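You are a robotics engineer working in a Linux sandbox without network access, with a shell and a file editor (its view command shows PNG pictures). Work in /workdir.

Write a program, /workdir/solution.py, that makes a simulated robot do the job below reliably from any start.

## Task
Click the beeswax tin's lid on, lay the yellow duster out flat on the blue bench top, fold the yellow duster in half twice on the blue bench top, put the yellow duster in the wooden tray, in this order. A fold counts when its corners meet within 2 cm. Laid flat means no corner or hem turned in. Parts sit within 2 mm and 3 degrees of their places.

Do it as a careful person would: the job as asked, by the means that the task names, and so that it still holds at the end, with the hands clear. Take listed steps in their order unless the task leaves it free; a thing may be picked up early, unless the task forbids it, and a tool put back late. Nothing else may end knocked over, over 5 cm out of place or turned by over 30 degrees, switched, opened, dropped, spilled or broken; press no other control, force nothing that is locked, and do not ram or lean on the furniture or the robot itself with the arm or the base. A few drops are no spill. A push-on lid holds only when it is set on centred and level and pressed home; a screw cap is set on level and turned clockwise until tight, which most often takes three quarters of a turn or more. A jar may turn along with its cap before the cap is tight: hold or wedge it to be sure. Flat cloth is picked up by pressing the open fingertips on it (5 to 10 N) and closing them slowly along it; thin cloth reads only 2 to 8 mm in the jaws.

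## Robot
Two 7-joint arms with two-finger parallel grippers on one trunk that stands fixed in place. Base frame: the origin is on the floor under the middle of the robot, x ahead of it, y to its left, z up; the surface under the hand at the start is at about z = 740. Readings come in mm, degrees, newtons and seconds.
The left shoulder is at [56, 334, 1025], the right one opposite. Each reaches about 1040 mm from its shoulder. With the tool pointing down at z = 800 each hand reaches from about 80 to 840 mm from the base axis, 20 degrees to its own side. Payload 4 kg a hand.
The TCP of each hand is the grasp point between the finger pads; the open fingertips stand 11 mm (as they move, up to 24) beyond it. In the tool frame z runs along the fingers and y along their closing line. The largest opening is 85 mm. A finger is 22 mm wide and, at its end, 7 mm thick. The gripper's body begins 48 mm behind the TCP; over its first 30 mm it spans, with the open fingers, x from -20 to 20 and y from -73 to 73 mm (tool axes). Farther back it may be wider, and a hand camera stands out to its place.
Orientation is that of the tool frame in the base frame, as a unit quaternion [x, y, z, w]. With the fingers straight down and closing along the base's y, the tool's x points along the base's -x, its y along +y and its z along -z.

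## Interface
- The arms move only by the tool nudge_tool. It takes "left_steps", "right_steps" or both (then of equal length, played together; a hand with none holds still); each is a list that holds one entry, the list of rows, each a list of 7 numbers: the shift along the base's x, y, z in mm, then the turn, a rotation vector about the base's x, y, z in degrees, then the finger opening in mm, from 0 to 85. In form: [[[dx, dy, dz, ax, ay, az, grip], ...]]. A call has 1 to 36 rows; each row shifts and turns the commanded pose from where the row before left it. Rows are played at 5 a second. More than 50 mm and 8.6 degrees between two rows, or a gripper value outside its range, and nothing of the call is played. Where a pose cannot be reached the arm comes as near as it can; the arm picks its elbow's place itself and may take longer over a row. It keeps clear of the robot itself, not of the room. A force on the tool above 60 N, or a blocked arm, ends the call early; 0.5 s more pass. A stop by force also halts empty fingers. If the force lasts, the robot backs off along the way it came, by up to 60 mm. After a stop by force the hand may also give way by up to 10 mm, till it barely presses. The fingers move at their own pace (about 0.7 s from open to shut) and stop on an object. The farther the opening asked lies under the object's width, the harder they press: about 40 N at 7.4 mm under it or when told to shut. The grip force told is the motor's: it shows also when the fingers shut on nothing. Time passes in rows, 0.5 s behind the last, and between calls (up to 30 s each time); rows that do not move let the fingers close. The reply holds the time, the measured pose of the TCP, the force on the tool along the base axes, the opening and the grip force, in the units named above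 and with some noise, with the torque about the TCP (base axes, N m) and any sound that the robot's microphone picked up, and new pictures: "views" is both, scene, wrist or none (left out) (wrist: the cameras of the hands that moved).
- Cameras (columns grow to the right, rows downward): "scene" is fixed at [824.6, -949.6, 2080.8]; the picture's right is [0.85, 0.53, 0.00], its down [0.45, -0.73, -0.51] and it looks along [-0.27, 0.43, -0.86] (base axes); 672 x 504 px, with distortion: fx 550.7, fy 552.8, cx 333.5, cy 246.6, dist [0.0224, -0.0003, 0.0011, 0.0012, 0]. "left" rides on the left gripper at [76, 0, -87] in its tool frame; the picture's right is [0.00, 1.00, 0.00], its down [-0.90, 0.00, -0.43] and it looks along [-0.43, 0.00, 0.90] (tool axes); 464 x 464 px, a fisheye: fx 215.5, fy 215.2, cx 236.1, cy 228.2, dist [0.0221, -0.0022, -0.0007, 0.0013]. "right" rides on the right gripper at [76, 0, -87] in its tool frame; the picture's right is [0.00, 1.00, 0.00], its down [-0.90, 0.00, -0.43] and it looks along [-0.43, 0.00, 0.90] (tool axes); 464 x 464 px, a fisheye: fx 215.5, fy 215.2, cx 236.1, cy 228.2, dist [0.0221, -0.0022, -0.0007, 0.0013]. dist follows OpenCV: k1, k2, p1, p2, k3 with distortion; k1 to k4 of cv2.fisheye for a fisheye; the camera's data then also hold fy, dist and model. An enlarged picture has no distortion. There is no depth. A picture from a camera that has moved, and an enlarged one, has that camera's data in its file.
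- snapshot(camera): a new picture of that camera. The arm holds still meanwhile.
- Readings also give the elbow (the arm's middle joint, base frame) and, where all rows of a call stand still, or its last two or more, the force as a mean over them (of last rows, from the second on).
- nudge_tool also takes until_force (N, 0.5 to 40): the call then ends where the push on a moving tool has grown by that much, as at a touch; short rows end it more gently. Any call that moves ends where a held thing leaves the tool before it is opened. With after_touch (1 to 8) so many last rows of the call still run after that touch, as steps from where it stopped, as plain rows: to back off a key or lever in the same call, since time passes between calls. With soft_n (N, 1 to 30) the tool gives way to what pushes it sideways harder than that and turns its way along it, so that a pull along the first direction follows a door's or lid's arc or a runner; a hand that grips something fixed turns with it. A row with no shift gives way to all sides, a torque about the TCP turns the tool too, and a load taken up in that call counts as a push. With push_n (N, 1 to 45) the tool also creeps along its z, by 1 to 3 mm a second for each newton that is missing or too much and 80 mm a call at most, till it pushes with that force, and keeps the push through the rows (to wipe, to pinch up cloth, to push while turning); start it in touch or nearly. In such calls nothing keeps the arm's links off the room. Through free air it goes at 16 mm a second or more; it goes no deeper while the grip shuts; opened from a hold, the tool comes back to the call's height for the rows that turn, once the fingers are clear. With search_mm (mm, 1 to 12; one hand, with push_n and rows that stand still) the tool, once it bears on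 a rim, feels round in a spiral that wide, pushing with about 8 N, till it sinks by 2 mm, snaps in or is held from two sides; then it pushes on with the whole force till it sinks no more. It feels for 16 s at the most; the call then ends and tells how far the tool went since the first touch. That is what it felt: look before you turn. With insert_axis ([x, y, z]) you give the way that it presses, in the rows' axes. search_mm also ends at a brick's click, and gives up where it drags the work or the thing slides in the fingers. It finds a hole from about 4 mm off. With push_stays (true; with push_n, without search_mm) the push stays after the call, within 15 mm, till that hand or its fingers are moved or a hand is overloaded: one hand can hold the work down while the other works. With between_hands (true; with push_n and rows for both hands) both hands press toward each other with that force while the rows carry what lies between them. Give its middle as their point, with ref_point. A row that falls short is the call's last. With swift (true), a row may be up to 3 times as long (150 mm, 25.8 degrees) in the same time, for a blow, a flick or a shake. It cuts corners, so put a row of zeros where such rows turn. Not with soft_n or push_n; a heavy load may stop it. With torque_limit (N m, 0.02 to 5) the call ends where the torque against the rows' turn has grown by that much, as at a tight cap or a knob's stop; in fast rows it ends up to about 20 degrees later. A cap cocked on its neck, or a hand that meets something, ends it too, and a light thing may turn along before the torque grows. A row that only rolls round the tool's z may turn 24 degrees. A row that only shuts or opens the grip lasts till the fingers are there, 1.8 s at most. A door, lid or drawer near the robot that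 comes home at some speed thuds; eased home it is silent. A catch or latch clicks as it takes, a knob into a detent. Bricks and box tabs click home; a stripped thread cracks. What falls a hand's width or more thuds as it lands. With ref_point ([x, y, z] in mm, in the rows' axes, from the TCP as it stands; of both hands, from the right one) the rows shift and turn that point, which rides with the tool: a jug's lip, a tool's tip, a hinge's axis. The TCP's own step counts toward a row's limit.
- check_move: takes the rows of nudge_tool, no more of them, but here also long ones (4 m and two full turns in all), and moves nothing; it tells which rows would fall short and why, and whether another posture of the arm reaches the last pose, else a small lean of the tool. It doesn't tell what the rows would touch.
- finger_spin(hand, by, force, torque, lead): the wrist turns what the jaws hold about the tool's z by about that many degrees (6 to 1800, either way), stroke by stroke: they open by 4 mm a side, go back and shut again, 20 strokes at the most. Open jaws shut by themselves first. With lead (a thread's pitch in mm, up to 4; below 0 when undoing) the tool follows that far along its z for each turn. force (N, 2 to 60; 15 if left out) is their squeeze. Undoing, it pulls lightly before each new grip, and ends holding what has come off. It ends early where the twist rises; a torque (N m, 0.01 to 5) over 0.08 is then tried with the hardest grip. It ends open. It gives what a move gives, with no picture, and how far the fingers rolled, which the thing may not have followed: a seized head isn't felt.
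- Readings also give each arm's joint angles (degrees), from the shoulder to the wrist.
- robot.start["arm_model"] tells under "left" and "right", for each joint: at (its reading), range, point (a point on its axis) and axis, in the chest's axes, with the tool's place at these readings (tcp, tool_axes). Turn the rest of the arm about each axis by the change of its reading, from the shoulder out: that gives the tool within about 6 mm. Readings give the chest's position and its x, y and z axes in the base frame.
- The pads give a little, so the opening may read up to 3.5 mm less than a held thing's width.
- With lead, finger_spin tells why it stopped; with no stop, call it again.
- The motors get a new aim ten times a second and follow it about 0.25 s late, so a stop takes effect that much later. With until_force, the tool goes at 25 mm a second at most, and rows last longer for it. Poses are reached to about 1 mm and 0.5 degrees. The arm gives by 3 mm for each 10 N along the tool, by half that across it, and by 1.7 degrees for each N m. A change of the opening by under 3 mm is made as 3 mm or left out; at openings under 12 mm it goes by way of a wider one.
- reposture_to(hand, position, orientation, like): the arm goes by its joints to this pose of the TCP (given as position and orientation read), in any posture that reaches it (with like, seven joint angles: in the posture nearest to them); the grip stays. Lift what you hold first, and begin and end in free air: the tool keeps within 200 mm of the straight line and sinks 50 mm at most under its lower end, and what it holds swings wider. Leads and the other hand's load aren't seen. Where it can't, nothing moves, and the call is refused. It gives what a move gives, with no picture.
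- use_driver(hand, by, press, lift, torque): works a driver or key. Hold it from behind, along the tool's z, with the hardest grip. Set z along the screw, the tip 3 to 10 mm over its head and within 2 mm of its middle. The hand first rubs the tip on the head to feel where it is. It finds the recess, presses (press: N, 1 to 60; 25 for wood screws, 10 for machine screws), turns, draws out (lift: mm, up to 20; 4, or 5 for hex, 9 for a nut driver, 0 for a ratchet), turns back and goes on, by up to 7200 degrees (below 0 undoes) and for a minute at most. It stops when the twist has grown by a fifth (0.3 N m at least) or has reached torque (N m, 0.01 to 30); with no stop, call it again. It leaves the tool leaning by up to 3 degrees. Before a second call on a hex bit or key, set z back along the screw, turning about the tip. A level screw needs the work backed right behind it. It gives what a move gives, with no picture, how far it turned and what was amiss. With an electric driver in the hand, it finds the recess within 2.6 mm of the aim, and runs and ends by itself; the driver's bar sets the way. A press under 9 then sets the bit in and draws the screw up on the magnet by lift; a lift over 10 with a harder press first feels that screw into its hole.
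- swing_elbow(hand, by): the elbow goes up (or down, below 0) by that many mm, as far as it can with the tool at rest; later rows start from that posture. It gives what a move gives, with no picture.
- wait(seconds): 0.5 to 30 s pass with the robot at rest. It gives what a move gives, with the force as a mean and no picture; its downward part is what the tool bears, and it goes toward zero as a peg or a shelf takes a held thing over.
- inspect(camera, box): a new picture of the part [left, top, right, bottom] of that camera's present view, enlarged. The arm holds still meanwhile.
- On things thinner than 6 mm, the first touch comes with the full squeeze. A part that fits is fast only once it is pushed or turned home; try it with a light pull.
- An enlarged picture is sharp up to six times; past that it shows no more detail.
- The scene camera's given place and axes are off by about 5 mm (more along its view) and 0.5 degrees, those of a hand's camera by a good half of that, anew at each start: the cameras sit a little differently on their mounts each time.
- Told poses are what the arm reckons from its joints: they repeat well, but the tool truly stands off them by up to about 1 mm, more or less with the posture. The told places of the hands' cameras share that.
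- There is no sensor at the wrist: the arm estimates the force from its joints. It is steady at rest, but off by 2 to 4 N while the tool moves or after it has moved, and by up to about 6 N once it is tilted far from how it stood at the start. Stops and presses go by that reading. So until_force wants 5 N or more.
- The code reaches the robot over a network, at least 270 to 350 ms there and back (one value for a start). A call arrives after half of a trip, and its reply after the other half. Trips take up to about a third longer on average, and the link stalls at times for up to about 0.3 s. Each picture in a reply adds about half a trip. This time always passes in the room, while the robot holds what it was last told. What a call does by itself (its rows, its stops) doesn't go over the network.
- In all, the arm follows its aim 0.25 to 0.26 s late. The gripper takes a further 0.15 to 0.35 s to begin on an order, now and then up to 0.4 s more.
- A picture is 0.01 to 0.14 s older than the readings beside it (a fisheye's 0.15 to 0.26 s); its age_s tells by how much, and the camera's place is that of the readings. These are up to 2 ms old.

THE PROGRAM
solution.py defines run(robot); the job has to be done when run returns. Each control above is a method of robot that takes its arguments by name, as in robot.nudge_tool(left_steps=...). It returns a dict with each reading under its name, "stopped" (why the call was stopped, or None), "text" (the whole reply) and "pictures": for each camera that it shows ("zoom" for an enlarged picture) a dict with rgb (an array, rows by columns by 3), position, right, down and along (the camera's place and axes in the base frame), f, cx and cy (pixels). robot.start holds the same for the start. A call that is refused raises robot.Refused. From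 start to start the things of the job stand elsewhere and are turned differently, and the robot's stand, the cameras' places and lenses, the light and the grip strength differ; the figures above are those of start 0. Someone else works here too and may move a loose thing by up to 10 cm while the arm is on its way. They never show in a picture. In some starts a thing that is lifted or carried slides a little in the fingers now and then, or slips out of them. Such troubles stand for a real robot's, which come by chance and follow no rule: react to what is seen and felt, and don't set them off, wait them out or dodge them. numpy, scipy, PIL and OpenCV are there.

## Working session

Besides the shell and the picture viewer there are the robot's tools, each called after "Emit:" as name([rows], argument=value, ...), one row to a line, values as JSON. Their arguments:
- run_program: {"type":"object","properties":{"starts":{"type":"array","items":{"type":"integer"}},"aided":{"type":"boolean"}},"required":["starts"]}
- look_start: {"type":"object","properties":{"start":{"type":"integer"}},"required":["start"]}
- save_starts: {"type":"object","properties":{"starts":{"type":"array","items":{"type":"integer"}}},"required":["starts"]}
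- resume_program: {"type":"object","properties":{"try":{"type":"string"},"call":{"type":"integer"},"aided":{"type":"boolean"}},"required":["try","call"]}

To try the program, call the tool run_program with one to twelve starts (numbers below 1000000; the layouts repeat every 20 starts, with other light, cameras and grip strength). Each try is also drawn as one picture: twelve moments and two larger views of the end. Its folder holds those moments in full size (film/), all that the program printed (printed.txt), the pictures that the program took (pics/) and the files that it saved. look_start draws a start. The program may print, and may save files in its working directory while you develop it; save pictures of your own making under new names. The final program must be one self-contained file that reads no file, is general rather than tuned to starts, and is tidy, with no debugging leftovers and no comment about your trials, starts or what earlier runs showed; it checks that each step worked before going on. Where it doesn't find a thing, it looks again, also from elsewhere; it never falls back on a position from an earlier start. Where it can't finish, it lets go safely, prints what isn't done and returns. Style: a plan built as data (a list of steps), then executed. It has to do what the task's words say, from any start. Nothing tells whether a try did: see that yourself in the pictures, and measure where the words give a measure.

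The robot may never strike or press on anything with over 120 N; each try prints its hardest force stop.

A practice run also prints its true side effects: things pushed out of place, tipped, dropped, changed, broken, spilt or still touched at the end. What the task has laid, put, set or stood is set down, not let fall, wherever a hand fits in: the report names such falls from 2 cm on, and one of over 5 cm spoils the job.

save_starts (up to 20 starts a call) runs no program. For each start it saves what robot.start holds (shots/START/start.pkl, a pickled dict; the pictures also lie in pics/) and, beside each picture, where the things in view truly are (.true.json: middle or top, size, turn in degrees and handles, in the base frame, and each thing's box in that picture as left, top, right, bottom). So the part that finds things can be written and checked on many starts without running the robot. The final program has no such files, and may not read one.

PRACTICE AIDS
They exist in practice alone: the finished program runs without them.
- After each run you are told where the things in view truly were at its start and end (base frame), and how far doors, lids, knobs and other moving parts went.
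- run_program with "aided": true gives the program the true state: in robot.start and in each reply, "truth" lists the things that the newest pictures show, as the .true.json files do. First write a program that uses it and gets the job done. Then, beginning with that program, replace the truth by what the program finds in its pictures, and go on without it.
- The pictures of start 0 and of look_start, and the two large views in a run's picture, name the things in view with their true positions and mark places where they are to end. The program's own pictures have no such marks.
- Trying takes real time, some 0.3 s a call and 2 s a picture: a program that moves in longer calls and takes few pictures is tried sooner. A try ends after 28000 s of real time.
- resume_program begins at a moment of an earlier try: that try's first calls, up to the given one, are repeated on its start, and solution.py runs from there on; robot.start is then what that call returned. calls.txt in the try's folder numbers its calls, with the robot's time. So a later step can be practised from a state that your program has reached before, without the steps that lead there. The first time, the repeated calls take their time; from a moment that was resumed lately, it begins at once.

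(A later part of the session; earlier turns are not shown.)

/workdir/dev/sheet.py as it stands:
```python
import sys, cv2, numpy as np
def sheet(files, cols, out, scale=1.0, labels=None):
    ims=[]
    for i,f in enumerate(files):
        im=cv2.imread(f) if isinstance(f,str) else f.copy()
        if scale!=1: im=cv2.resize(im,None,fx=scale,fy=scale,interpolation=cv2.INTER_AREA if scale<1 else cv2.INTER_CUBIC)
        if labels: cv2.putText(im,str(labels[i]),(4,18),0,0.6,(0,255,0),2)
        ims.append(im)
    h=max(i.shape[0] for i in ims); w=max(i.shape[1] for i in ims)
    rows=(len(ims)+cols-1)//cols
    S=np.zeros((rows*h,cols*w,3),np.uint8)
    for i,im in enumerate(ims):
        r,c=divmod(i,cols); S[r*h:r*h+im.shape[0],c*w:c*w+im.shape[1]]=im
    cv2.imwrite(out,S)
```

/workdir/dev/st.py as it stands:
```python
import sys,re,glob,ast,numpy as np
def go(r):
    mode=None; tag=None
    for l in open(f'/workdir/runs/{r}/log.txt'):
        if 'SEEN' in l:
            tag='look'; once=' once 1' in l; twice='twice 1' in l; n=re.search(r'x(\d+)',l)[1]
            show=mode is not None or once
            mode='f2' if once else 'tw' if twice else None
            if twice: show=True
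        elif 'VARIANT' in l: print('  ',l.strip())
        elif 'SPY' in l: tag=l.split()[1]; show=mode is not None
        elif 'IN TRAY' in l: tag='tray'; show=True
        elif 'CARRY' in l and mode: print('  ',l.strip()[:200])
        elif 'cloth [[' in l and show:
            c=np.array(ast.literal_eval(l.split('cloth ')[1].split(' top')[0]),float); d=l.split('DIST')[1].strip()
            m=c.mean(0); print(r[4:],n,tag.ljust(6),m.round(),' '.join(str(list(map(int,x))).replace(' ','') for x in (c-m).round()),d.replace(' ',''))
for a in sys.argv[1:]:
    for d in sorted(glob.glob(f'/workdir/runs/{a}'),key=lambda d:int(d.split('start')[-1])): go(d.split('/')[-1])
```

```bash
cd /workdir/dev; cat core.py; cat dbg.py; cat big.py
```

```text
"""Close the beeswax tin, lay the duster flat, fold it twice and put it in the tray.

Lengths are in mm and angles in degrees, in the robot's base frame.
"""
import contextlib
import functools
import itertools
from collections import namedtuple

import cv2
import numpy as np
from scipy import ndimage
from scipy.spatial.transform import Rotation

HANDS = ("left", "right")
SIDE = {"left": 1, "right": -1}
SHOULDER = {"left": np.array([60.0, 330.0, 1025.0]), "right": np.array([60.0, -330.0, 1025.0])}
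UP = np.array([0.0, 0.0, 1.0])
FINGER = 23.0           # from the TCP to the ends of the shut fingers
WRIST = 333.0           # from there back to the wrist
REACH = (275.0, 705.0)  # comfortable distances of the wrist from its shoulder
CAMERA = 76.0           # how far a hand's camera stands out from the fingers' axis
CAMERA_BACK = 110.0     # how far it sits behind the fingertips
HAND_WIDTH = 196.0      # the room that a hand needs there
BENCH = 740.0           # height of the bench top
BENCH_DEPTH = 570.0     # how far back from its front edge it may be used
LID, TIN, SHUT_TIN = 11.0, 28.0, 30.0    # heights of the lid, the tin, and both together
TRAY, TRAY_RIM, TRAY_FLOOR = 240.0, 30.0, 5.0  # the tray's width and heights
DUSTER = 330.0                           # length of the duster's side
HEM_TINT = np.array([0.82, 0.35, 0.88])  # colour of its hem, as shares of its yellow
LANDING = 14.0          # height of the fingertips when they let go of a fold
PRESS = 7.5             # newtons on the fingertips while they pinch
SHALLOW = 40.0          # a pinch this narrow takes only the top layer
NARROWEST, WIDEST = 112.0, 290.0  # how far apart two hands may hold the duster
WHOLE_HEM = 210.0       # held this far apart, it hangs by a whole hem
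NEARLY_OPEN = 0.68      # covering this share of its full area, it may be laid towards the front edge
POSTURE = [0, 10, 0, 100, 0, 70, 0]  # joint angles that leave every joint room
FOLD_OPENING = [78.0, 7.5]
SPREAD = [13.5]
TOW = [1]


class Setback(Exception):
    """An attempt went wrong in a way that a fresh look and another try may mend."""


class Lost(Exception):
    """A thing cannot be found from anywhere, so that further tries would be of no use."""


# ---------------------------------------------------------------- geometry

def norm(v):
    return np.linalg.norm(v, axis=-1)


def unit(v):
    return np.asarray(v, float) / max(norm(v), 1e-9)


def heading(angle):
    return np.array([np.cos(np.radians(angle)), np.sin(np.radians(angle))])


def azimuth(v):
    return float(np.degrees(np.arctan2(v[1], v[0])))


def wrap(angle):
    return (angle + 180.0) % 360.0 - 180.0


def across(v):
    """The vector turned a quarter turn to the left."""
    return np.array([-v[1], v[0]])


def above(xy, height):
    return np.array([xy[0], xy[1], BENCH + height])


def other(hand):
    return HANDS[1 - HANDS.index(hand)]


class Pose(namedtuple("Pose", "tip yaw lean")):
    """A hand's pose: where its fingertips are, the azimuth of its camera's side,
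    and the level vector (in degrees) by which its fingers lean off straight down."""

    def rotation(self):
        tilt = Rotation.from_rotvec([self.lean[1], -self.lean[0], 0.0], degrees=True)
        return tilt * Rotation.from_euler("xz", [180.0, self.yaw], degrees=True)

    def behind(self, by):
        return self.tip - self.rotation().apply([0.0, 0.0, by])

    def tcp(self):
        return self.behind(FINGER)

    def shifted(self, by):
        return Pose(self.tip + by, self.yaw, self.lean)

    def towards(self, other, share):
        return Pose(*(a + (b - a) * share for a, b in zip(self, other)))


def outward(hand, point):
    """Azimuth from the shoulder to a point; the wrist's roll is centred with the camera on this side."""
    return azimuth(point[:2] - SHOULDER[hand][:2])


def overreach(hand, tip, lean):
    angle = np.radians(norm(lean))
    wrist = tip - WRIST * np.r_[np.sin(angle) * unit(lean), -np.cos(angle)]
    distance = norm(wrist - SHOULDER[hand])
    return max(distance - REACH[1], REACH[0] - distance, 0.0)


def free_pose(hand, tip, yaw, aside=(0.0, 0.0)):
    """The most upright pose that reaches a point with ease, leaning along the arm and by `aside`."""
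    way = heading(outward(hand, tip))
    least = (tip[2] - 1030.0) / 4.5
    leans = [way * angle + aside for angle in sorted(np.arange(least if least > 0 else -25.0, 66.0), key=abs)]
    return Pose(tip, yaw, min(leans, key=lambda lean: overreach(hand, tip, lean)))


def level_poses(hand, tip, yaw):
    """Poses that reach a point with both fingertips equally high, the most upright first."""
    leans = [heading(yaw) * angle for angle in sorted(range(-42, 43, 2), key=abs)]
    return [Pose(tip + UP * 0.19 * norm(lean), yaw, lean) for lean in leans if overreach(hand, tip, lean) == 0]


def apart(first, second):
    """Whether two hands have room for each other's cameras, side by side or one over the other."""
    staggered = abs(norm(first.lean) - norm(second.lean)) >= 30
    return norm(first.behind(CAMERA_BACK) - second.behind(CAMERA_BACK)) >= HAND_WIDTH - 48 * staggered


def side_by_side(choices):
    """The most upright poses, one from each hand's list, that keep the hands apart; or None."""
    fitting = [poses for poses in itertools.product(*choices.values()) if len(poses) == 1 or apart(*poses)]
    return dict(zip(choices, min(fitting, key=lambda poses: sum(pose.lean @ pose.lean for pose in poses)))) if fitting else None


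def splay(reach):
    """The lean that keeps a hand clear of the other, when it is so far from the middle between them."""
    return np.degrees(np.arcsin(max(HAND_WIDTH / 2 + 2 - reach, 0.0) / CAMERA_BACK))


def yaw_for(hand, point, closing, then=0.0):
    """The yaw that closes the jaws along a direction and leaves room to turn on by `then`."""
    centre = outward(hand, point) - then / 2
    return centre + (azimuth(closing) - centre) % 180.0 - 90.0


def parked(hand):
    tip = np.array([400.0, 480.0 * SIDE[hand], 1030.0])
    return Pose(tip, outward(hand, tip), np.zeros(2))


def look_pose(hand, place, height, turns=(0, 50, -50, 90, -90)):
    """A pose from which the hand's camera sees a place from above, clear of the fingers."""
    way = heading(outward(hand, place))
    poses = []
    for lean, turn in itertools.product(range(0, 46, 3), turns):
        pose = Pose(above(place - way * height * np.tan(np.radians(lean)), height), azimuth(way) + turn, way * lean)
        pose = pose.shifted(np.r_[-CAMERA * heading(pose.yaw), 0.0])
        poses.append((overreach(hand, pose.tip, pose.lean) + 0.01 * lean + 0.0001 * abs(turn), pose))
    return min(poses, key=lambda entry: entry[0])[1]


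# ---------------------------------------------------------------- moving

class Arms:
    """The robot's two arms, moved through lists of poses."""

    def __init__(self, robot):
        self.robot = robot
        self.state = dict(robot.start)
        self.opening = {hand: 85.0 for hand in HANDS}
        self.sounds = ""
        self.strongest = 0.0    # the hardest grip felt so far

    def call(self, control, **arguments):
        reply = getattr(self.robot, control)(**arguments)
        self.state.update(reply)
        self.strongest = max(self.strongest, *map(self.squeeze, HANDS))
        self.sounds += "".join(line for line in reply["text"].splitlines() if "heard" in line)
        return reply

    def gap(self, hand):
        return self.state[hand + "_finger_gap"]

    def squeeze(self, hand):
        return self.state[hand + "_grip_force"]

    def pose(self, hand):
        rotation = Rotation.from_quat(self.state[hand + "_orientation"])
        along = rotation.apply(UP)
        tip = np.array(self.state[hand + "_position"]) + FINGER * along
        lean = unit(along[:2]) * np.degrees(np.arccos(np.clip(-along[2], -1, 1)))
        yaw = azimuth((rotation * Pose(tip, 0.0, lean).rotation().inv()).apply([1.0, 0.0, 0.0]))
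        centre = outward(hand, tip)
        return Pose(tip, centre + wrap(yaw - centre), lean)

    def rows(self, paths, speed, turn, tilting=8.0):
        """Rows that lead each hand through its poses, the hands keeping in step."""
        now = {hand: self.pose(hand) for hand in paths}
        rows = {hand: [] for hand in paths}
        legs = [dict(zip(paths, poses)) for poses in zip(*paths.values())]
        for leg, pace in zip(legs, np.broadcast_to(speed, len(legs))):
            count = 1
            for hand, goal in leg.items():
                tilt = norm(goal.lean - now[hand].lean)
                swing = np.hypot(goal.yaw - now[hand].yaw, tilt)
                count = max(count, 5 * norm(goal.tip - now[hand].tip) / pace, swing / turn, tilt / tilting)
            shares = np.linspace(0, 1, int(np.ceil(count)) + 1)
            for hand, goal in leg.items():
                poses = [now[hand].towards(goal, share) for share in shares]
                for a, b in zip(poses, poses[1:]):
                    spin = (b.rotation() * a.rotation().inv()).as_rotvec(degrees=True)
                    rows[hand].append([*(b.tcp() - a.tcp()), *spin, self.opening[hand]])
                now[hand] = goal
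        return rows

    @staticmethod
    def steps(rows, part=slice(None)):
        return {hand + "_steps": [np.round(own[part], 3).tolist()] for hand, own in rows.items()}

    def play(self, rows, **options):
        every = np.concatenate(list(rows.values()))
        if norm(every[:, :3]).max() > 49.5 or norm(every[:, 3:6]).max() > 8.5:
            options["swift"] = True
        for first in range(0, len(every) // len(rows), 36):
            reply = self.call("nudge_tool", **self.steps(rows, slice(first, first + 36)), **options)
            if reply["stopped"]:
                break
        return reply

    def miss(self, goals):
        return max(norm(self.pose(hand).tip - goal.tip) for hand, goal in goals.items())

    def move(self, paths, speed=200.0, turn=8.0):
        """Move through free air; a move that is cut short is a setback."""
        goals = {hand: path[-1] for hand, path in paths.items()}
        reply = self.play(self.rows(paths, speed, turn))
        if not reply["stopped"] and self.miss(goals) > 8:
            reply = self.play(self.rows({hand: [goal] for hand, goal in goals.items()}, 100.0, turn))
        if reply["stopped"] or self.miss(goals) > 25:
            raise Setback(reply["stopped"] or "an arm fell short of its goal")

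    def lower(self, poses, force=8.0):
        """Go slowly to poses, ending early at a touch."""
        self.play(self.rows({hand: [pose] for hand, pose in poses.items()}, 25.0, 8.0), until_force=force)

    def lift(self, hands, by=80.0):
        """Raise the hands; two of them also draw apart."""
        now = {hand: self.pose(hand) for hand in hands}
        middle = np.mean([pose.tip[:2] for pose in now.values()], axis=0)
        self.move({hand: [pose.shifted(UP * min(by, 40)),
                          free_pose(hand, pose.tip + np.r_[30 * unit(pose.tip[:2] - middle), by], pose.yaw, pose.lean)]
                   for hand, pose in now.items()})

    def height(self, hand):
        return self.pose(hand).tip[2] - BENCH

    def can_move(self, paths):
        reply = self.call("check_move", **self.steps(self.rows(paths, 2000.0, 60.0, 60.0)))
        return "short" not in reply["text"]

    def stay(self, hands, count=1, opening=None, **options):
        """Rows that stand still, to press or to work the fingers."""
        if opening is not None:
            self.opening.update(dict.fromkeys(hands, opening))
        return self.play({hand: [[0.0] * 6 + [self.opening[hand]]] * count for hand in hands}, **options)


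# ---------------------------------------------------------------- seeing

def project(picture, points):
    """Pixel coordinates of points in the base frame."""
    axes = np.array([picture["right"], picture["down"], picture["along"]])
    local = (points - np.asarray(picture["position"])) @ axes.T
    k = picture.get("dist")
    if picture.get("model") == "fisheye":
        radius = norm(local[..., :2]) + 1e-9
        angle = np.arctan2(radius, local[..., 2])
        scale = angle * np.polyval([k[3], k[2], k[1], k[0], 1.0], angle ** 2) / radius
    else:
        scale = 1.0 / np.maximum(local[..., 2], 1e-3)
        if picture.get("model") == "radial":
            scale = scale * np.polyval([k[1], k[0], 1.0], (norm(local[..., :2]) * scale) ** 2)
    focal = [picture["f"], picture.get("fy", picture["f"])]
    return local[..., :2] * scale[..., None] * focal + [picture["cx"], picture["cy"]]




# ======== development only
import os, pickle, time, inspect as _insp, traceback
np.set_printoptions(precision=1, suppress=True, linewidth=200)
LOG=open('log.txt','w'); TRUTH={}; COUNT=[0,0]; LAST={}
def log(*a): print(*a,file=LOG,flush=True)
def cloth():
    t=TRUTH.get('yellow duster')
    if t and 'own_corners' in t:
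        c=np.array(t['own_corners']); d=[int(round(norm(c[i]-c[j]))) for i,j in ((0,1),(1,2),(2,3),(3,0),(0,2),(1,3))]
        log('   cloth',c.astype(int).tolist(),'top',t['top_z'],'open',t['lies_open'],'DIST',d)
_call=Arms.call
def _logged(self,control,**kw):
    for t in self.state.get('truth') or []: TRUTH.setdefault(t['name'],t)
    who=next((f.function for f in _insp.stack(0)[1:] if f.function not in ('call','play','move','stay','can_move','lower','lift','<lambda>','<listcomp>','<dictcomp>')),'')
    COUNT[1]+=1
    rep=_call(self,control,**kw); L=self.state
    for t in rep.get('truth') or []: TRUTH[t['name']]=t
    if control=='check_move': log('   check:',' | '.join(l[:200] for l in rep['text'].split('\n') if not l.startswith(('left_','right_','chest','time'))))
    elif control in ('snapshot','inspect'): LAST[control]=next(iter(rep['pictures'].values()))
    else:
        log(f"[{who}] t={L['time']} #{COUNT[1]} real={time.time()%10000:.0f}",*[f"{h[0]}:{L[h+'_position']} F{L[h+'_force']} T{L[h+'_ft_torque']} g{L[h+'_finger_gap']}/{L[h+'_grip_force']}" for h in HANDS],*[np.round(L[h+'_joint angles']).astype(int) for h in HANDS])
        for l in rep.get('text','').split('\n'):
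            if not l.startswith(('left_','right_','chest','time')) and l.strip() and 'allow a turn' not in l: log('     >',l[:260])
    return rep
Arms.call=_logged
def frame(im,size=560):
    k=min(1,size/max(im.shape[:2])); im=cv2.resize(im,None,fx=k,fy=k); o=np.zeros((size,size,3),np.uint8); o[:im.shape[0],:im.shape[1]]=im; return o
def hook(cls,name,after=None,before=None):
    f=getattr(cls,name)
    def g(self,*a,**k):
        if before:
            try: before(self,*a,**k)
            except Exception: log(traceback.format_exc())
        r=f(self,*a,**k)
        if after:
            try: after(self,r,*a,**k)
            except Exception: log(traceback.format_exc())
        return r
    setattr(cls,name,g)
_tv=TopView.__init__
def _tvi(self,pictures,*a,**k): _tv(self,pictures,*a,**k); self._src=(pictures,a,k)
TopView.__init__=_tvi
def _look(self,D):
    if D is LAST.get('D'): return
    LAST['D']=D; c=D.corners(); COUNT[0]+=1; LAST['n']=f'x{COUNT[0]:03d}_look'
    log('   SEEN %s #%d area %.2f hemmed %.2f flaps %s flat %d once %d twice %d'%(LAST['n'],COUNT[1],D.area/DUSTER**2,D.hemmed.mean(),[int(norm(a-b)) for a,b in D.flaps()],D.lies_flat(),D.folded_once(),D.folded_twice()),norm(c-np.roll(c,1,0)),c.ravel()); cloth()
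    if D.area<0.33*DUSTER**2: log('   SPREAD %.0f'%min(D.corner_spread(),999))
    b=self.station.bench
    pickle.dump((D.view._src,dict(front=b.front,ends=b.ends,tin=b.tin,bare=b.bare,distances=b.distances),dict(TRUTH)),open(LAST['n']+'.pkl','wb'))
    cv2.imwrite(LAST['n']+'.png',frame(draw(D))[...,::-1])
hook(Laundry,'look',_look)
def _carry(self,c,_):
    log('   CARRY',LAST.get('kind'),'turn %.0f width %.0f'%(c.turn,c.width or 0),*[f'{h} bite {b.point} az {azimuth(b.way):.0f} yaw {c.poses[h].yaw:.0f} lean {c.poses[h].lean} -> {c.route[-1][h].tip} yaw {c.route[-1][h].yaw:.0f};' for h,b in c.bites.items()])
    cv2.imwrite(LAST['n']+'.png',frame(draw(LAST['D'],[(b.span()[0],b.span()[-1]) for b in c.bites.values()]))[...,::-1])
    LAST['carry']=c
hook(Laundry,'first_possible',_carry)
SPY=[False,0]
def spy(L,tag):
    if not SPY[0]: return
    st=L.station; c=LAST['carry']; m=np.mean([st.pose(h).tip for h in c.bites],axis=0); m[2]=(m[2]+BENCH)/2
    u=project(st.robot.start['pictures']['scene'] if 'scene' in st.robot.start['pictures'] else SCENE[0],m); w=75 if max(norm(o) for o in c.offsets.values())>100 else 55
    box=[int(v) for v in np.clip([u[0]-w,u[1]-w*.75,u[0]+w,u[1]+w*.75],0,[671,503,671,503])]
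    im=st.call('inspect',camera='scene',box=box)['pictures']['zoom']['rgb']; SPY[1]+=1
    cv2.imwrite(f"{LAST['n'][:4]}_s{SPY[1]:02d}_{tag}.jpg",im[...,::-1]); log('   SPY',tag); cloth()
SCENE=[]
def wrist(L):
    if LAST.get('kind')=='fold_again':
        st=L.station; pickle.dump(({h:st.snapshot(h) for h in HANDS},{h:tuple(st.pose(h)) for h in HANDS},dict(TRUTH)),open(LAST['n'][:4]+'_wrist.pk','wb'))
hook(Laundry,'pinch',lambda s,r,*a,**k: (spy(s,'pinch'),wrist(s)))
hook(Laundry,'follow',lambda s,r,*a: spy(s,'landed'))
for name in ('fold_once','fold_again','put_away','spread','slide_in'):
    hook(Laundry,name,None,lambda s,*a,name=name: (SPY.__setitem__(0,name in SPIED),LAST.__setitem__('kind',name)))
SPIED=['fold_again','put_away']
hook(Laundry,'stretch',lambda s,r,c: log('   STRETCH taut',r,'width %.0f'%c.width))
hook(Laundry,'set_down',None,lambda s,c,*a: log('   LAY','forward' if c.ahead[0]<-.99 and len(c.bites)==2 else 'other'))
hook(Station,'reposture',lambda s,r,h,p: log('   REPOSTURE',h))
hook(Laundry,'has_moved',lambda s,r,*a: log('   MOVED?',r))
hook(Laundry,'find_tray',lambda s,r: log('   TRAY',r,TRUTH.get('duster tray')))
hook(Laundry,'is_put_away',lambda s,r,D: log('   IN TRAY',r))
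def tt(n): return (TRUTH.get(n) or {}).get('centre'),(TRUTH.get(n) or {}).get('tilt')
hook(Tin,'look',lambda s,r: log('   TINLOOK',r,'true',tt('beeswax tin'),tt('beeswax lid')))
hook(Tin,'sight',lambda s,r,p,h,l: log('   SIGHT lettered',l,r[0],'true',tt('beeswax lid' if l else 'beeswax tin')))
hook(Tin,'seat',lambda s,r,p: log('   SEAT',r))
hook(Tin,'press_home',lambda s,r,p: log('   TOP',r))
hook(Station,'calibrate',lambda s,r,h,*a: log('   CALIB',h,s.camera_error.get(h)))
hook(Station,'survey',lambda s,r,_: log('   BENCH',s.bench.front,s.bench.ends,TRUTH.get('blue bench top')))
hook(Station,'make_safe',None,lambda s: log('   SETBACK',traceback.format_exc().strip().split('\n')[-1]))
class Cap(Exception): pass
CAP=[1e9]
_run=run
def _capped(self):
    if self.station.state['time']>CAP[0]: raise Cap()
def caphook(name):
    f=getattr(Laundry,name)
    def g(self,*a,**k): _capped(self); return f(self,*a,**k)
    setattr(Laundry,name,g)
caphook('spread')
hook(Laundry,'put_away',lambda s,r,D: spy(s,'end'))
def run(robot):
    try: _run(robot)
    except Cap: print('CAP')
    except Exception: print(traceback.format_exc()); log(traceback.format_exc())
CAP[0]=400
SPREAD[0]=32
_mp=make_plan
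def make_plan(st):
    import re
    p=_mp(st); L=p[2].look.__self__; log(os.getcwd())
    m=re.search(r'start(\d+)',os.getcwd()); n=[int(m.group(1)) if m else int(abs(st.robot.start['right_position'][0])*10)]
    TOW[0]=1+n[0]//2%2
    def second(D):
        FOLD_OPENING[:]=[[78.,7.5],[50.,11.]][n[0]%2]; log('   VARIANT',f'{int(FOLD_OPENING[0])}T{TOW[0]}'); L.fold_again(D)
    p[2]=p[2]._replace(tries=99)
    p[4]=p[4]._replace(act=second)
    p[5]=p[5]._replace(tries=2)
    return p[:1]+p[2:]
```

```bash
cd /workdir/dev; python3 st.py '045_start*' 2>&1 | head -120
```

```text
start41 006 look   [382.  37. 742.] [0,168,-1] [0,167,3] [-1,-169,0] [1,-166,-1] [4,336,4,334,337,333]
   VARIANT 50T1
   CARRY fold_again turn -90 width 0 left bite [417.9  36.7] az 90 yaw -0 lean [32.  -0.1] -> [527.   82.  759.7] yaw -90; right bite [521.9  36.3] az 90 yaw -0 lean [ 0. -0.] -> [527. -22. 754.] yaw -90
start41 006 pinch  [384.  36. 742.] [-3,148,-2] [-3,148,4] [1,-148,0] [5,-148,-2] [5,296,4,296,297,295]
start41 006 landed [380. 120. 743.] [-1,-2,-2] [7,4,-2] [0,5,5] [-6,-8,-1] [10,10,16,8,10,18]
start41 007 look   [380. 120. 743.] [-2,-2,-2] [8,4,-2] [0,5,5] [-6,-8,-1] [11,10,16,8,10,18]
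   CARRY put_away turn -93 width 0 right bite [473.2  42.6] az 179 yaw 89 lean [0. 0.] -> [ 484.6 -345.   763. ] yaw -4;
start41 007 pinch  [373. 124. 742.] [-3,-2,-2] [6,4,-2] [4,4,4] [-8,-7,0] [11,5,17,7,10,18]
start41 007 landed [ 560. -236.  748.] [-2,4,0] [0,4,-2] [10,-14,0] [-6,4,1] [3,21,24,4,22,7]
start41 007 end    [ 560. -235.  748.] [-2,4,0] [0,5,-2] [10,-14,0] [-6,4,1] [3,22,24,4,22,7]
start41 008 look   [ 560. -235.  748.] [-2,4,0] [0,5,-2] [10,-14,0] [-6,4,1] [3,22,24,4,22,7]
start42 007 look   [ 430. -119.  743.] [0,-169,0] [0,166,1] [0,170,0] [0,-167,-2] [335,4,337,3,339,333]
   VARIANT 78T2
   CARRY fold_again turn -90 width 0 left bite [ 465.6 -114.8] az 90 yaw 0 lean [30.   0.2] -> [561.  -23.5 759.7] yaw -90; right bite [ 568.6 -114.1] az 90 yaw 0 lean [0. 0.] -> [ 561.  -126.5  754. ] y
start42 007 pinch  [ 431. -120.  743.] [2,-132,0] [-2,130,2] [-2,134,0] [3,-130,-2] [262,4,264,3,266,260]
start42 007 landed [425.   4. 741.] [2,10,1] [10,-3,0] [-15,-15,0] [2,8,0] [15,28,29,2,30,14]
start42 008 look   [425.   4. 741.] [2,10,1] [10,-3,0] [-15,-15,0] [3,8,0] [15,28,29,2,30,13]
   CARRY put_away turn -13 width 0 right bite [495.1 -83.4] az 97 yaw 7 lean [-0.3  2. ] -> [ 528.8 -491.4  763. ] yaw -6;
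start42 008 pinch  [419.  10. 742.] [2,6,2] [9,2,-1] [-14,-12,-1] [2,6,0] [9,27,24,2,24,8]
start42 008 landed [ 462. -384.  748.] [-3,-5,1] [23,30,1] [-19,-21,-2] [-1,-5,-1] [44,66,24,3,23,42]
start42 008 end    [ 462. -384.  748.] [-4,-4,1] [23,30,1] [-19,-20,-2] [-1,-5,-1] [43,65,23,4,22,42]
start42 009 look   [ 462. -384.  748.] [-4,-4,1] [23,30,1] [-19,-20,-2] [-1,-5,-1] [43,65,23,4,22,42]
start43 012 look   [348. -40. 742.] [0,168,2] [0,164,-1] [0,-168,-1] [0,-164,1] [4,332,4,332,335,329]
   VARIANT 50T2
   CARRY fold_again turn -90 width 0 left bite [383.3 -38.8] az 90 yaw -0 lean [30.  -0.3] -> [479.   52.5 759.7] yaw -90; right bite [488.3 -39.8] az 90 yaw -0 lean [ 0. -0.] -> [479.  -52.5 754. ] yaw 
start43 012 pinch  [353. -40. 742.] [-5,143,2] [-4,139,-1] [5,-149,-1] [3,-132,0] [5,288,17,275,292,271]
start43 012 landed [342.  98. 747.] [6,6,-6] [-6,-6,2] [-7,0,4] [7,0,1] [19,5,14,10,18,14]
start43 013 look   [340.  97. 747.] [7,7,-6] [-5,-5,1] [-7,-1,3] [6,-1,1] [18,5,13,11,18,12]
   CARRY put_away turn -3 width 0 right bite [408.5   3. ] az 93 yaw 3 lean [-0.1  2. ] -> [ 432. -455.  763.] yaw 0;
start43 013 pinch  [335. 104. 746.] [6,6,-5] [-6,-6,1] [-7,-2,3] [6,2,0] [18,4,14,7,18,14]
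start43 013 landed [ 364. -350.  752.] [10,23,-2] [-8,-10,0] [-8,-8,2] [6,-4,0] [37,3,16,27,36,15]
start43 013 end    [ 364. -349.  752.] [9,22,-2] [-7,-11,0] [-9,-8,2] [6,-4,0] [37,4,16,26,35,15]
start43 014 look   [ 364. -349.  752.] [9,22,-2] [-7,-11,0] [-9,-8,2] [6,-4,0] [37,4,16,26,35,15]
start44 010 look   [348. -39. 742.] [1,167,0] [-1,166,-1] [-1,-170,-1] [0,-163,1] [2,336,7,330,337,329]
   VARIANT 78T1
   CARRY fold_again turn -90 width 0 left bite [382.4 -39.5] az 90 yaw 0 lean [30.  0.] -> [413.   53.  759.7] yaw -90; right bite [488.4 -39.5] az 90 yaw 0 lean [0. 0.] -> [413. -53. 754.] yaw -90;
start44 010 pinch  [353. -43. 742.] [-4,135,0] [-5,135,-1] [5,-141,-1] [5,-130,1] [1,276,11,265,276,265]
start44 010 landed [287.  91. 742.] [9,2,-1] [1,-3,0] [-12,0,-1] [1,0,3] [9,13,14,9,21,4]
start44 011 look   [286.  91. 742.] [10,2,-1] [0,-3,0] [-12,0,-1] [2,0,3] [10,12,14,9,21,4]
   CARRY put_away turn -94 width 0 right bite [370.9   7.5] az 178 yaw 88 lean [0. 0.] -> [ 386.9 -492.4  763. ] yaw -6;
start44 011 pinch  [276.  78. 742.] [10,4,-1] [0,-2,-1] [-12,0,-1] [2,-2,3] [10,12,14,11,21,4]
start44 011 landed [ 458. -394.  750.] [6,-1,-3] [-2,0,-2] [0,5,2] [-4,-5,3] [9,7,11,13,10,7]
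start44 011 end    [ 460. -394.  749.] [6,0,-2] [-4,1,-1] [-1,7,0] [-2,-8,3] [10,7,15,12,10,10]
start44 012 look   [ 460. -394.  749.] [6,0,-2] [-4,1,-1] [-1,7,0] [-2,-8,3] [10,7,15,12,10,10]
start45 008 look   [382.  -0. 742.] [0,168,-1] [-2,164,0] [0,-168,2] [0,-164,-1] [5,331,4,333,336,328]
   VARIANT 50T1
   CARRY fold_again turn -90 width 0 left bite [412.4  -3.9] az 90 yaw 0 lean [30.  0.] -> [527.   82.5 759.7] yaw -90; right bite [517.4  -3.9] az 90 yaw 0 lean [0. 0.] -> [527.  -22.5 754. ] yaw -90;
start45 008 pinch  [379.   4. 742.] [6,145,-1] [3,136,0] [-6,-140,2] [-2,-141,-1] [10,276,5,286,285,277]
start45 008 landed [396. 124. 742.] [-13,-12,-1] [6,-4,-1] [2,8,4] [4,8,-1] [21,14,5,26,26,11]
start45 009 look   [396. 125. 742.] [-13,-13,-2] [6,-4,-2] [2,9,4] [4,7,-2] [21,15,7,26,27,11]
   CARRY put_away turn -89 width 0 right bite [472.1  38.2] az 175 yaw 85 lean [0. 0.] -> [ 493.6 -372.5  763. ] yaw -4;
start45 009 pinch  [399. 134. 742.] [-15,-11,-1] [5,-5,-1] [3,8,4] [6,7,-1] [21,14,6,28,27,12]
start45 009 landed [ 584. -288.  748.] [-10,11,-2] [-8,3,-2] [11,-7,8] [8,-6,-2] [8,24,10,25,29,18]
start45 009 end    [ 585. -287.  748.] [-10,11,-2] [-9,3,-2] [10,-8,4] [8,-7,-2] [8,23,6,25,28,20]
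start45 010 look   [ 585. -287.  748.] [-10,11,-2] [-9,3,-2] [10,-8,4] [8,-7,-2] [8,23,6,25,28,20]
start46 006 look   [435. -38. 742.] [-1,-168,1] [1,168,1] [1,168,-1] [0,-166,-1] [336,2,334,3,336,334]
   VARIANT 78T2
   CARRY fold_again turn 90 width 0 left bite [576.6 -40.1] az 90 yaw -0 lean [ 0. -0.] -> [565.   52.5 754. ] yaw 90; right bite [471.6 -39.2] az 90 yaw -0 lean [30.  -0.3] -> [565.  -52.5 759.7] yaw 90
start46 006 pinch  [439. -37. 742.] [-5,-134,1] [4,133,1] [4,134,-1] [-4,-132,-1] [267,2,266,3,268,265]
start46 006 landed [437. -92. 743.] [7,-2,-2] [-4,0,3] [-3,0,1] [1,2,-1] [12,2,5,7,10,7]
start46 007 look   [437. -91. 743.] [6,-2,-2] [-4,-1,3] [-3,-1,1] [1,3,-1] [11,2,6,7,10,8]
   CARRY put_away turn -97 width 0 right bite [522.9  -8.3] az -179 yaw 91 lean [-2. -0.] -> [ 521.2 -420.4  763. ] yaw -6;
start46 007 pinch  [420. -86. 744.] [7,-2,-2] [-4,0,2] [-3,-1,0] [1,3,0] [12,2,6,8,10,7]
start46 007 landed [ 460. -290.  762.] [0,8,3] [-3,-20,-11] [0,5,6] [4,6,3] [31,30,5,4,4,30]
start46 007 end    [ 460. -290.  762.] [0,8,3] [-3,-20,-11] [0,6,6] [4,6,3] [31,31,5,4,4,30]
start46 008 look   [ 460. -290.  762.] [0,8,3] [-3,-20,-11] [0,6,6] [4,6,3] [31,31,5,4,4,30]
start47 009 look   [384. -42. 743.] [0,167,-2] [-2,-164,-2] [0,-167,4] [0,163,0] [331,7,330,4,334,327]
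   VARIANT 50T2
   CARRY fold_again turn -90 width 0 left bite [420.2 -40.9] az 90 yaw 0 lean [30.   0.2] -> [527.   53.  759.7] yaw -90; right bite [526.2 -40.1] az 90 yaw 0 lean [0. 0.] -> [527. -53. 754.] yaw -90;
start47 009 pinch  [392. -52. 743.] [-8,148,-2] [9,-146,-2] [5,-142,3] [-7,140,0] [295,8,283,8,291,287]
start47 009 landed [354.  44. 745.] [-24,-40,-4] [-23,-38,6] [13,38,1] [35,40,-4] [10,83,23,99,86,97]
start47 010 look   [355.  44. 745.] [-25,-39,-4] [-24,-38,6] [13,38,1] [35,40,-4] [10,85,23,99,86,98]
start49 009 look   [ 383. -160.  750.] [-2,-163,3] [5,159,5] [-3,167,-9] [-1,-164,0] [322,18,331,3,330,323]
   VARIANT 50T1
   CARRY fold_again turn -91 width 0 left bite [ 414.6 -158.9] az 91 yaw 1 lean [32.   0.4] -> [523.  -67.  759.7] yaw -90; right bite [ 520.6 -157.7] az 91 yaw 1 lean [0. 0.] -> [ 523. -173.  754.] yaw 
start49 009 pinch  [ 396. -163.  748.] [-6,-145,0] [8,142,6] [2,150,-8] [-4,-147,0] [287,18,297,2,295,289]
start49 009 landed [379. -43. 746.] [0,19,3] [2,-17,-5] [3,-17,-2] [-5,14,4] [37,3,33,7,36,33]
start49 010 look   [380. -45. 746.] [1,18,3] [1,-15,-5] [2,-15,-3] [-3,13,4] [34,2,29,6,34,30]
start50 006 look   [347. -39. 742.] [1,-169,2] [2,-166,-2] [-1,169,-2] [-1,167,0] [5,335,3,336,338,333]
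   VARIANT 78T2
   CARRY fold_again turn -90 width 0 left bite [385.4 -42.4] az 90 yaw 0 lean [30.   0.2] -> [469.   52.  759.7] yaw -90; right bite [489.4 -41.8] az 90 yaw 0 lean [0. 0.] -> [469. -52. 754.] yaw -90;
start50 006 pinch  [342. -36. 742.] [-8,-121,2] [2,-133,-1] [2,127,-1] [2,126,1] [16,260,2,247,248,259]
start50 006 landed [345.  98. 741.] [9,12,0] [-4,-3,1] [-5,-5,0] [0,-3,0] [20,2,5,17,22,4]
start50 007 look   [344.  98. 742.] [8,12,0] [-4,-4,0] [-6,-4,0] [0,-4,0] [19,2,6,17,21,4]
   CARRY put_away turn -0 width 0 right bite [416.1  -2.5] az 90 yaw 0 lean [-0.  2.] -> [ 415.  -473.5  763. ] yaw 0;
start50 007 pinch  [340. 107. 742.] [6,9,3] [-3,-2,0] [-5,-4,-1] [1,-2,-1] [15,3,6,13,17,4]
start50 007 landed [ 340. -360.  748.] [2,3,4] [-2,-2,0] [-3,-2,-2] [3,0,-2] [8,2,6,7,9,6]
start50 007 end    [ 340. -360.  748.] [2,3,4] [-2,-1,0] [-2,-1,-1] [3,0,-2] [7,1,5,7,8,5]
start50 008 look   [ 340. -360.  748.] [2,3,4] [-2,-1,0] [-2,-1,-1] [3,0,-2] [7,1,5,7,8,5]
start51 009 look   [ 348. -188.  743.] [0,-170,1] [2,166,-2] [0,170,0] [0,-166,2] [335,5,335,4,339,331]
   VARIANT 50T2
   CARRY fold_again turn -90 width 0 left bite [ 382.1 -184.8] az 90 yaw -0 lean [32.  -0.2] -> [427.  -93.  759.7] yaw -90; right bite [ 486.1 -185.3] az 90 yaw -0 lean [ 0. -0.] -> [ 427. -197.  754.] 
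start51 009 pinch  [ 347. -194.  743.] [7,-146,1] [-5,142,-2] [-8,144,0] [7,-140,2] [288,4,284,5,289,283]
start51 009 landed [260. -90. 744.] [-26,-43,6] [-23,-34,-2] [30,44,-3] [19,32,-1] [12,94,16,88,104,78]
start51 010 look   [260. -90. 744.] [-26,-44,5] [-24,-34,-2] [30,44,-3] [20,32,-1] [13,95,16,89,105,79]
```

```bash
cd /workdir/runs; ls 045_start41 045_start41/* | head -80; cat ../dev/sj.py ../dev/st.py
```

```text
045_start41/calls.txt
045_start41/film.png
045_start41/log.txt
045_start41/printed.txt
045_start41/solution.py
045_start41/x001_look.pkl
045_start41/x001_look.png
045_start41/x002_look.pkl
045_start41/x002_look.png
045_start41/x003_look.pkl
045_start41/x003_look.png
045_start41/x004_look.pkl
045_start41/x004_look.png
045_start41/x005_look.pkl
045_start41/x005_look.png
045_start41/x006_look.pkl
045_start41/x006_look.png
045_start41/x006_s01_pinch.jpg
045_start41/x006_s02_landed.jpg
045_start41/x006_wrist.pk
045_start41/x007_look.pkl
045_start41/x007_look.png
045_start41/x007_s03_pinch.jpg
045_start41/x007_s04_landed.jpg
045_start41/x007_s05_end.jpg
045_start41/x008_look.pkl
045_start41/x008_look.png
045_start41/x009_look.pkl
045_start41/x009_look.png
045_start41/x010_look.pkl
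045_start41/x010_look.png
045_start41/x011_look.pkl
045_start41/x011_look.png
045_start41/x012_look.pkl
045_start41/x012_look.png

045_start41:
calls.txt
film
film.png
log.txt
pics
printed.txt
solution.py
x001_look.pkl
x001_look.png
x002_look.pkl
x002_look.png
x003_look.pkl
x003_look.png
x004_look.pkl
x004_look.png
x005_look.pkl
x005_look.png
x006_look.pkl
x006_look.png
x006_s01_pinch.jpg
x006_s02_landed.jpg
x006_wrist.pk
x007_look.pkl
x007_look.png
x007_s03_pinch.jpg
x007_s04_landed.jpg
x007_s05_end.jpg
x008_look.pkl
x008_look.png
x009_look.pkl
x009_look.png
x010_look.pkl
x010_look.png
x011_look.pkl
x011_look.png
x012_look.pkl
x012_look.png

045_start41/film:
00_0s.png
01_29s.png
02_50s.png
03_76s.png
import glob,sys
from sheet import sheet
f=[g for r in sys.argv[3:] for g in sorted(glob.glob(f'/workdir/runs/{r}'))]
sheet(f,int(sys.argv[1]),'/workdir/dev/s.png',float(sys.argv[2]),[a.split('/')[-2].split('start')[-1]+':'+a.split('/')[-1][1:-4] for a in f]); print(len(f))
import sys,re,glob,ast,numpy as np
def go(r):
    mode=None; tag=None
    for l in open(f'/workdir/runs/{r}/log.txt'):
        if 'SEEN' in l:
            tag='look'; once=' once 1' in l; twice='twice 1' in l; n=re.search(r'x(\d+)',l)[1]
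            show=mode is not None or once
            mode='f2' if once else 'tw' if twice else None
            if twice: show=True
        elif 'VARIANT' in l: print('  ',l.strip())
        elif 'SPY' in l: tag=l.split()[1]; show=mode is not None
        elif 'IN TRAY' in l: tag='tray'; show=True
        elif 'CARRY' in l and mode: print('  ',l.strip()[:200])
        elif 'cloth [[' in l and show:
            c=np.array(ast.literal_eval(l.split('cloth ')[1].split(' top')[0]),float); d=l.split('DIST')[1].strip()
            m=c.mean(0); print(r[4:],n,tag.ljust(6),m.round(),' '.join(str(list(map(int,x))).replace(' ','') for x in (c-m).round()),d.replace(' ',''))
for a in sys.argv[1:]:
    for d in sorted(glob.glob(f'/workdir/runs/{a}'),key=lambda d:int(d.split('start')[-1])): go(d.split('/')[-1])
```

```bash
cd /workdir/dev; python3 sj.py 5 0.55 '045_start41/x*.jpg' '045_start42/x*.jpg' '045_start43/x*.jpg' '045_start46/x*.jpg' '045_start50/x*.jpg'; python3 -c "
from PIL import Image; print(Image.open('s.png').size)"
```

```text
25
(1850, 1390)
```

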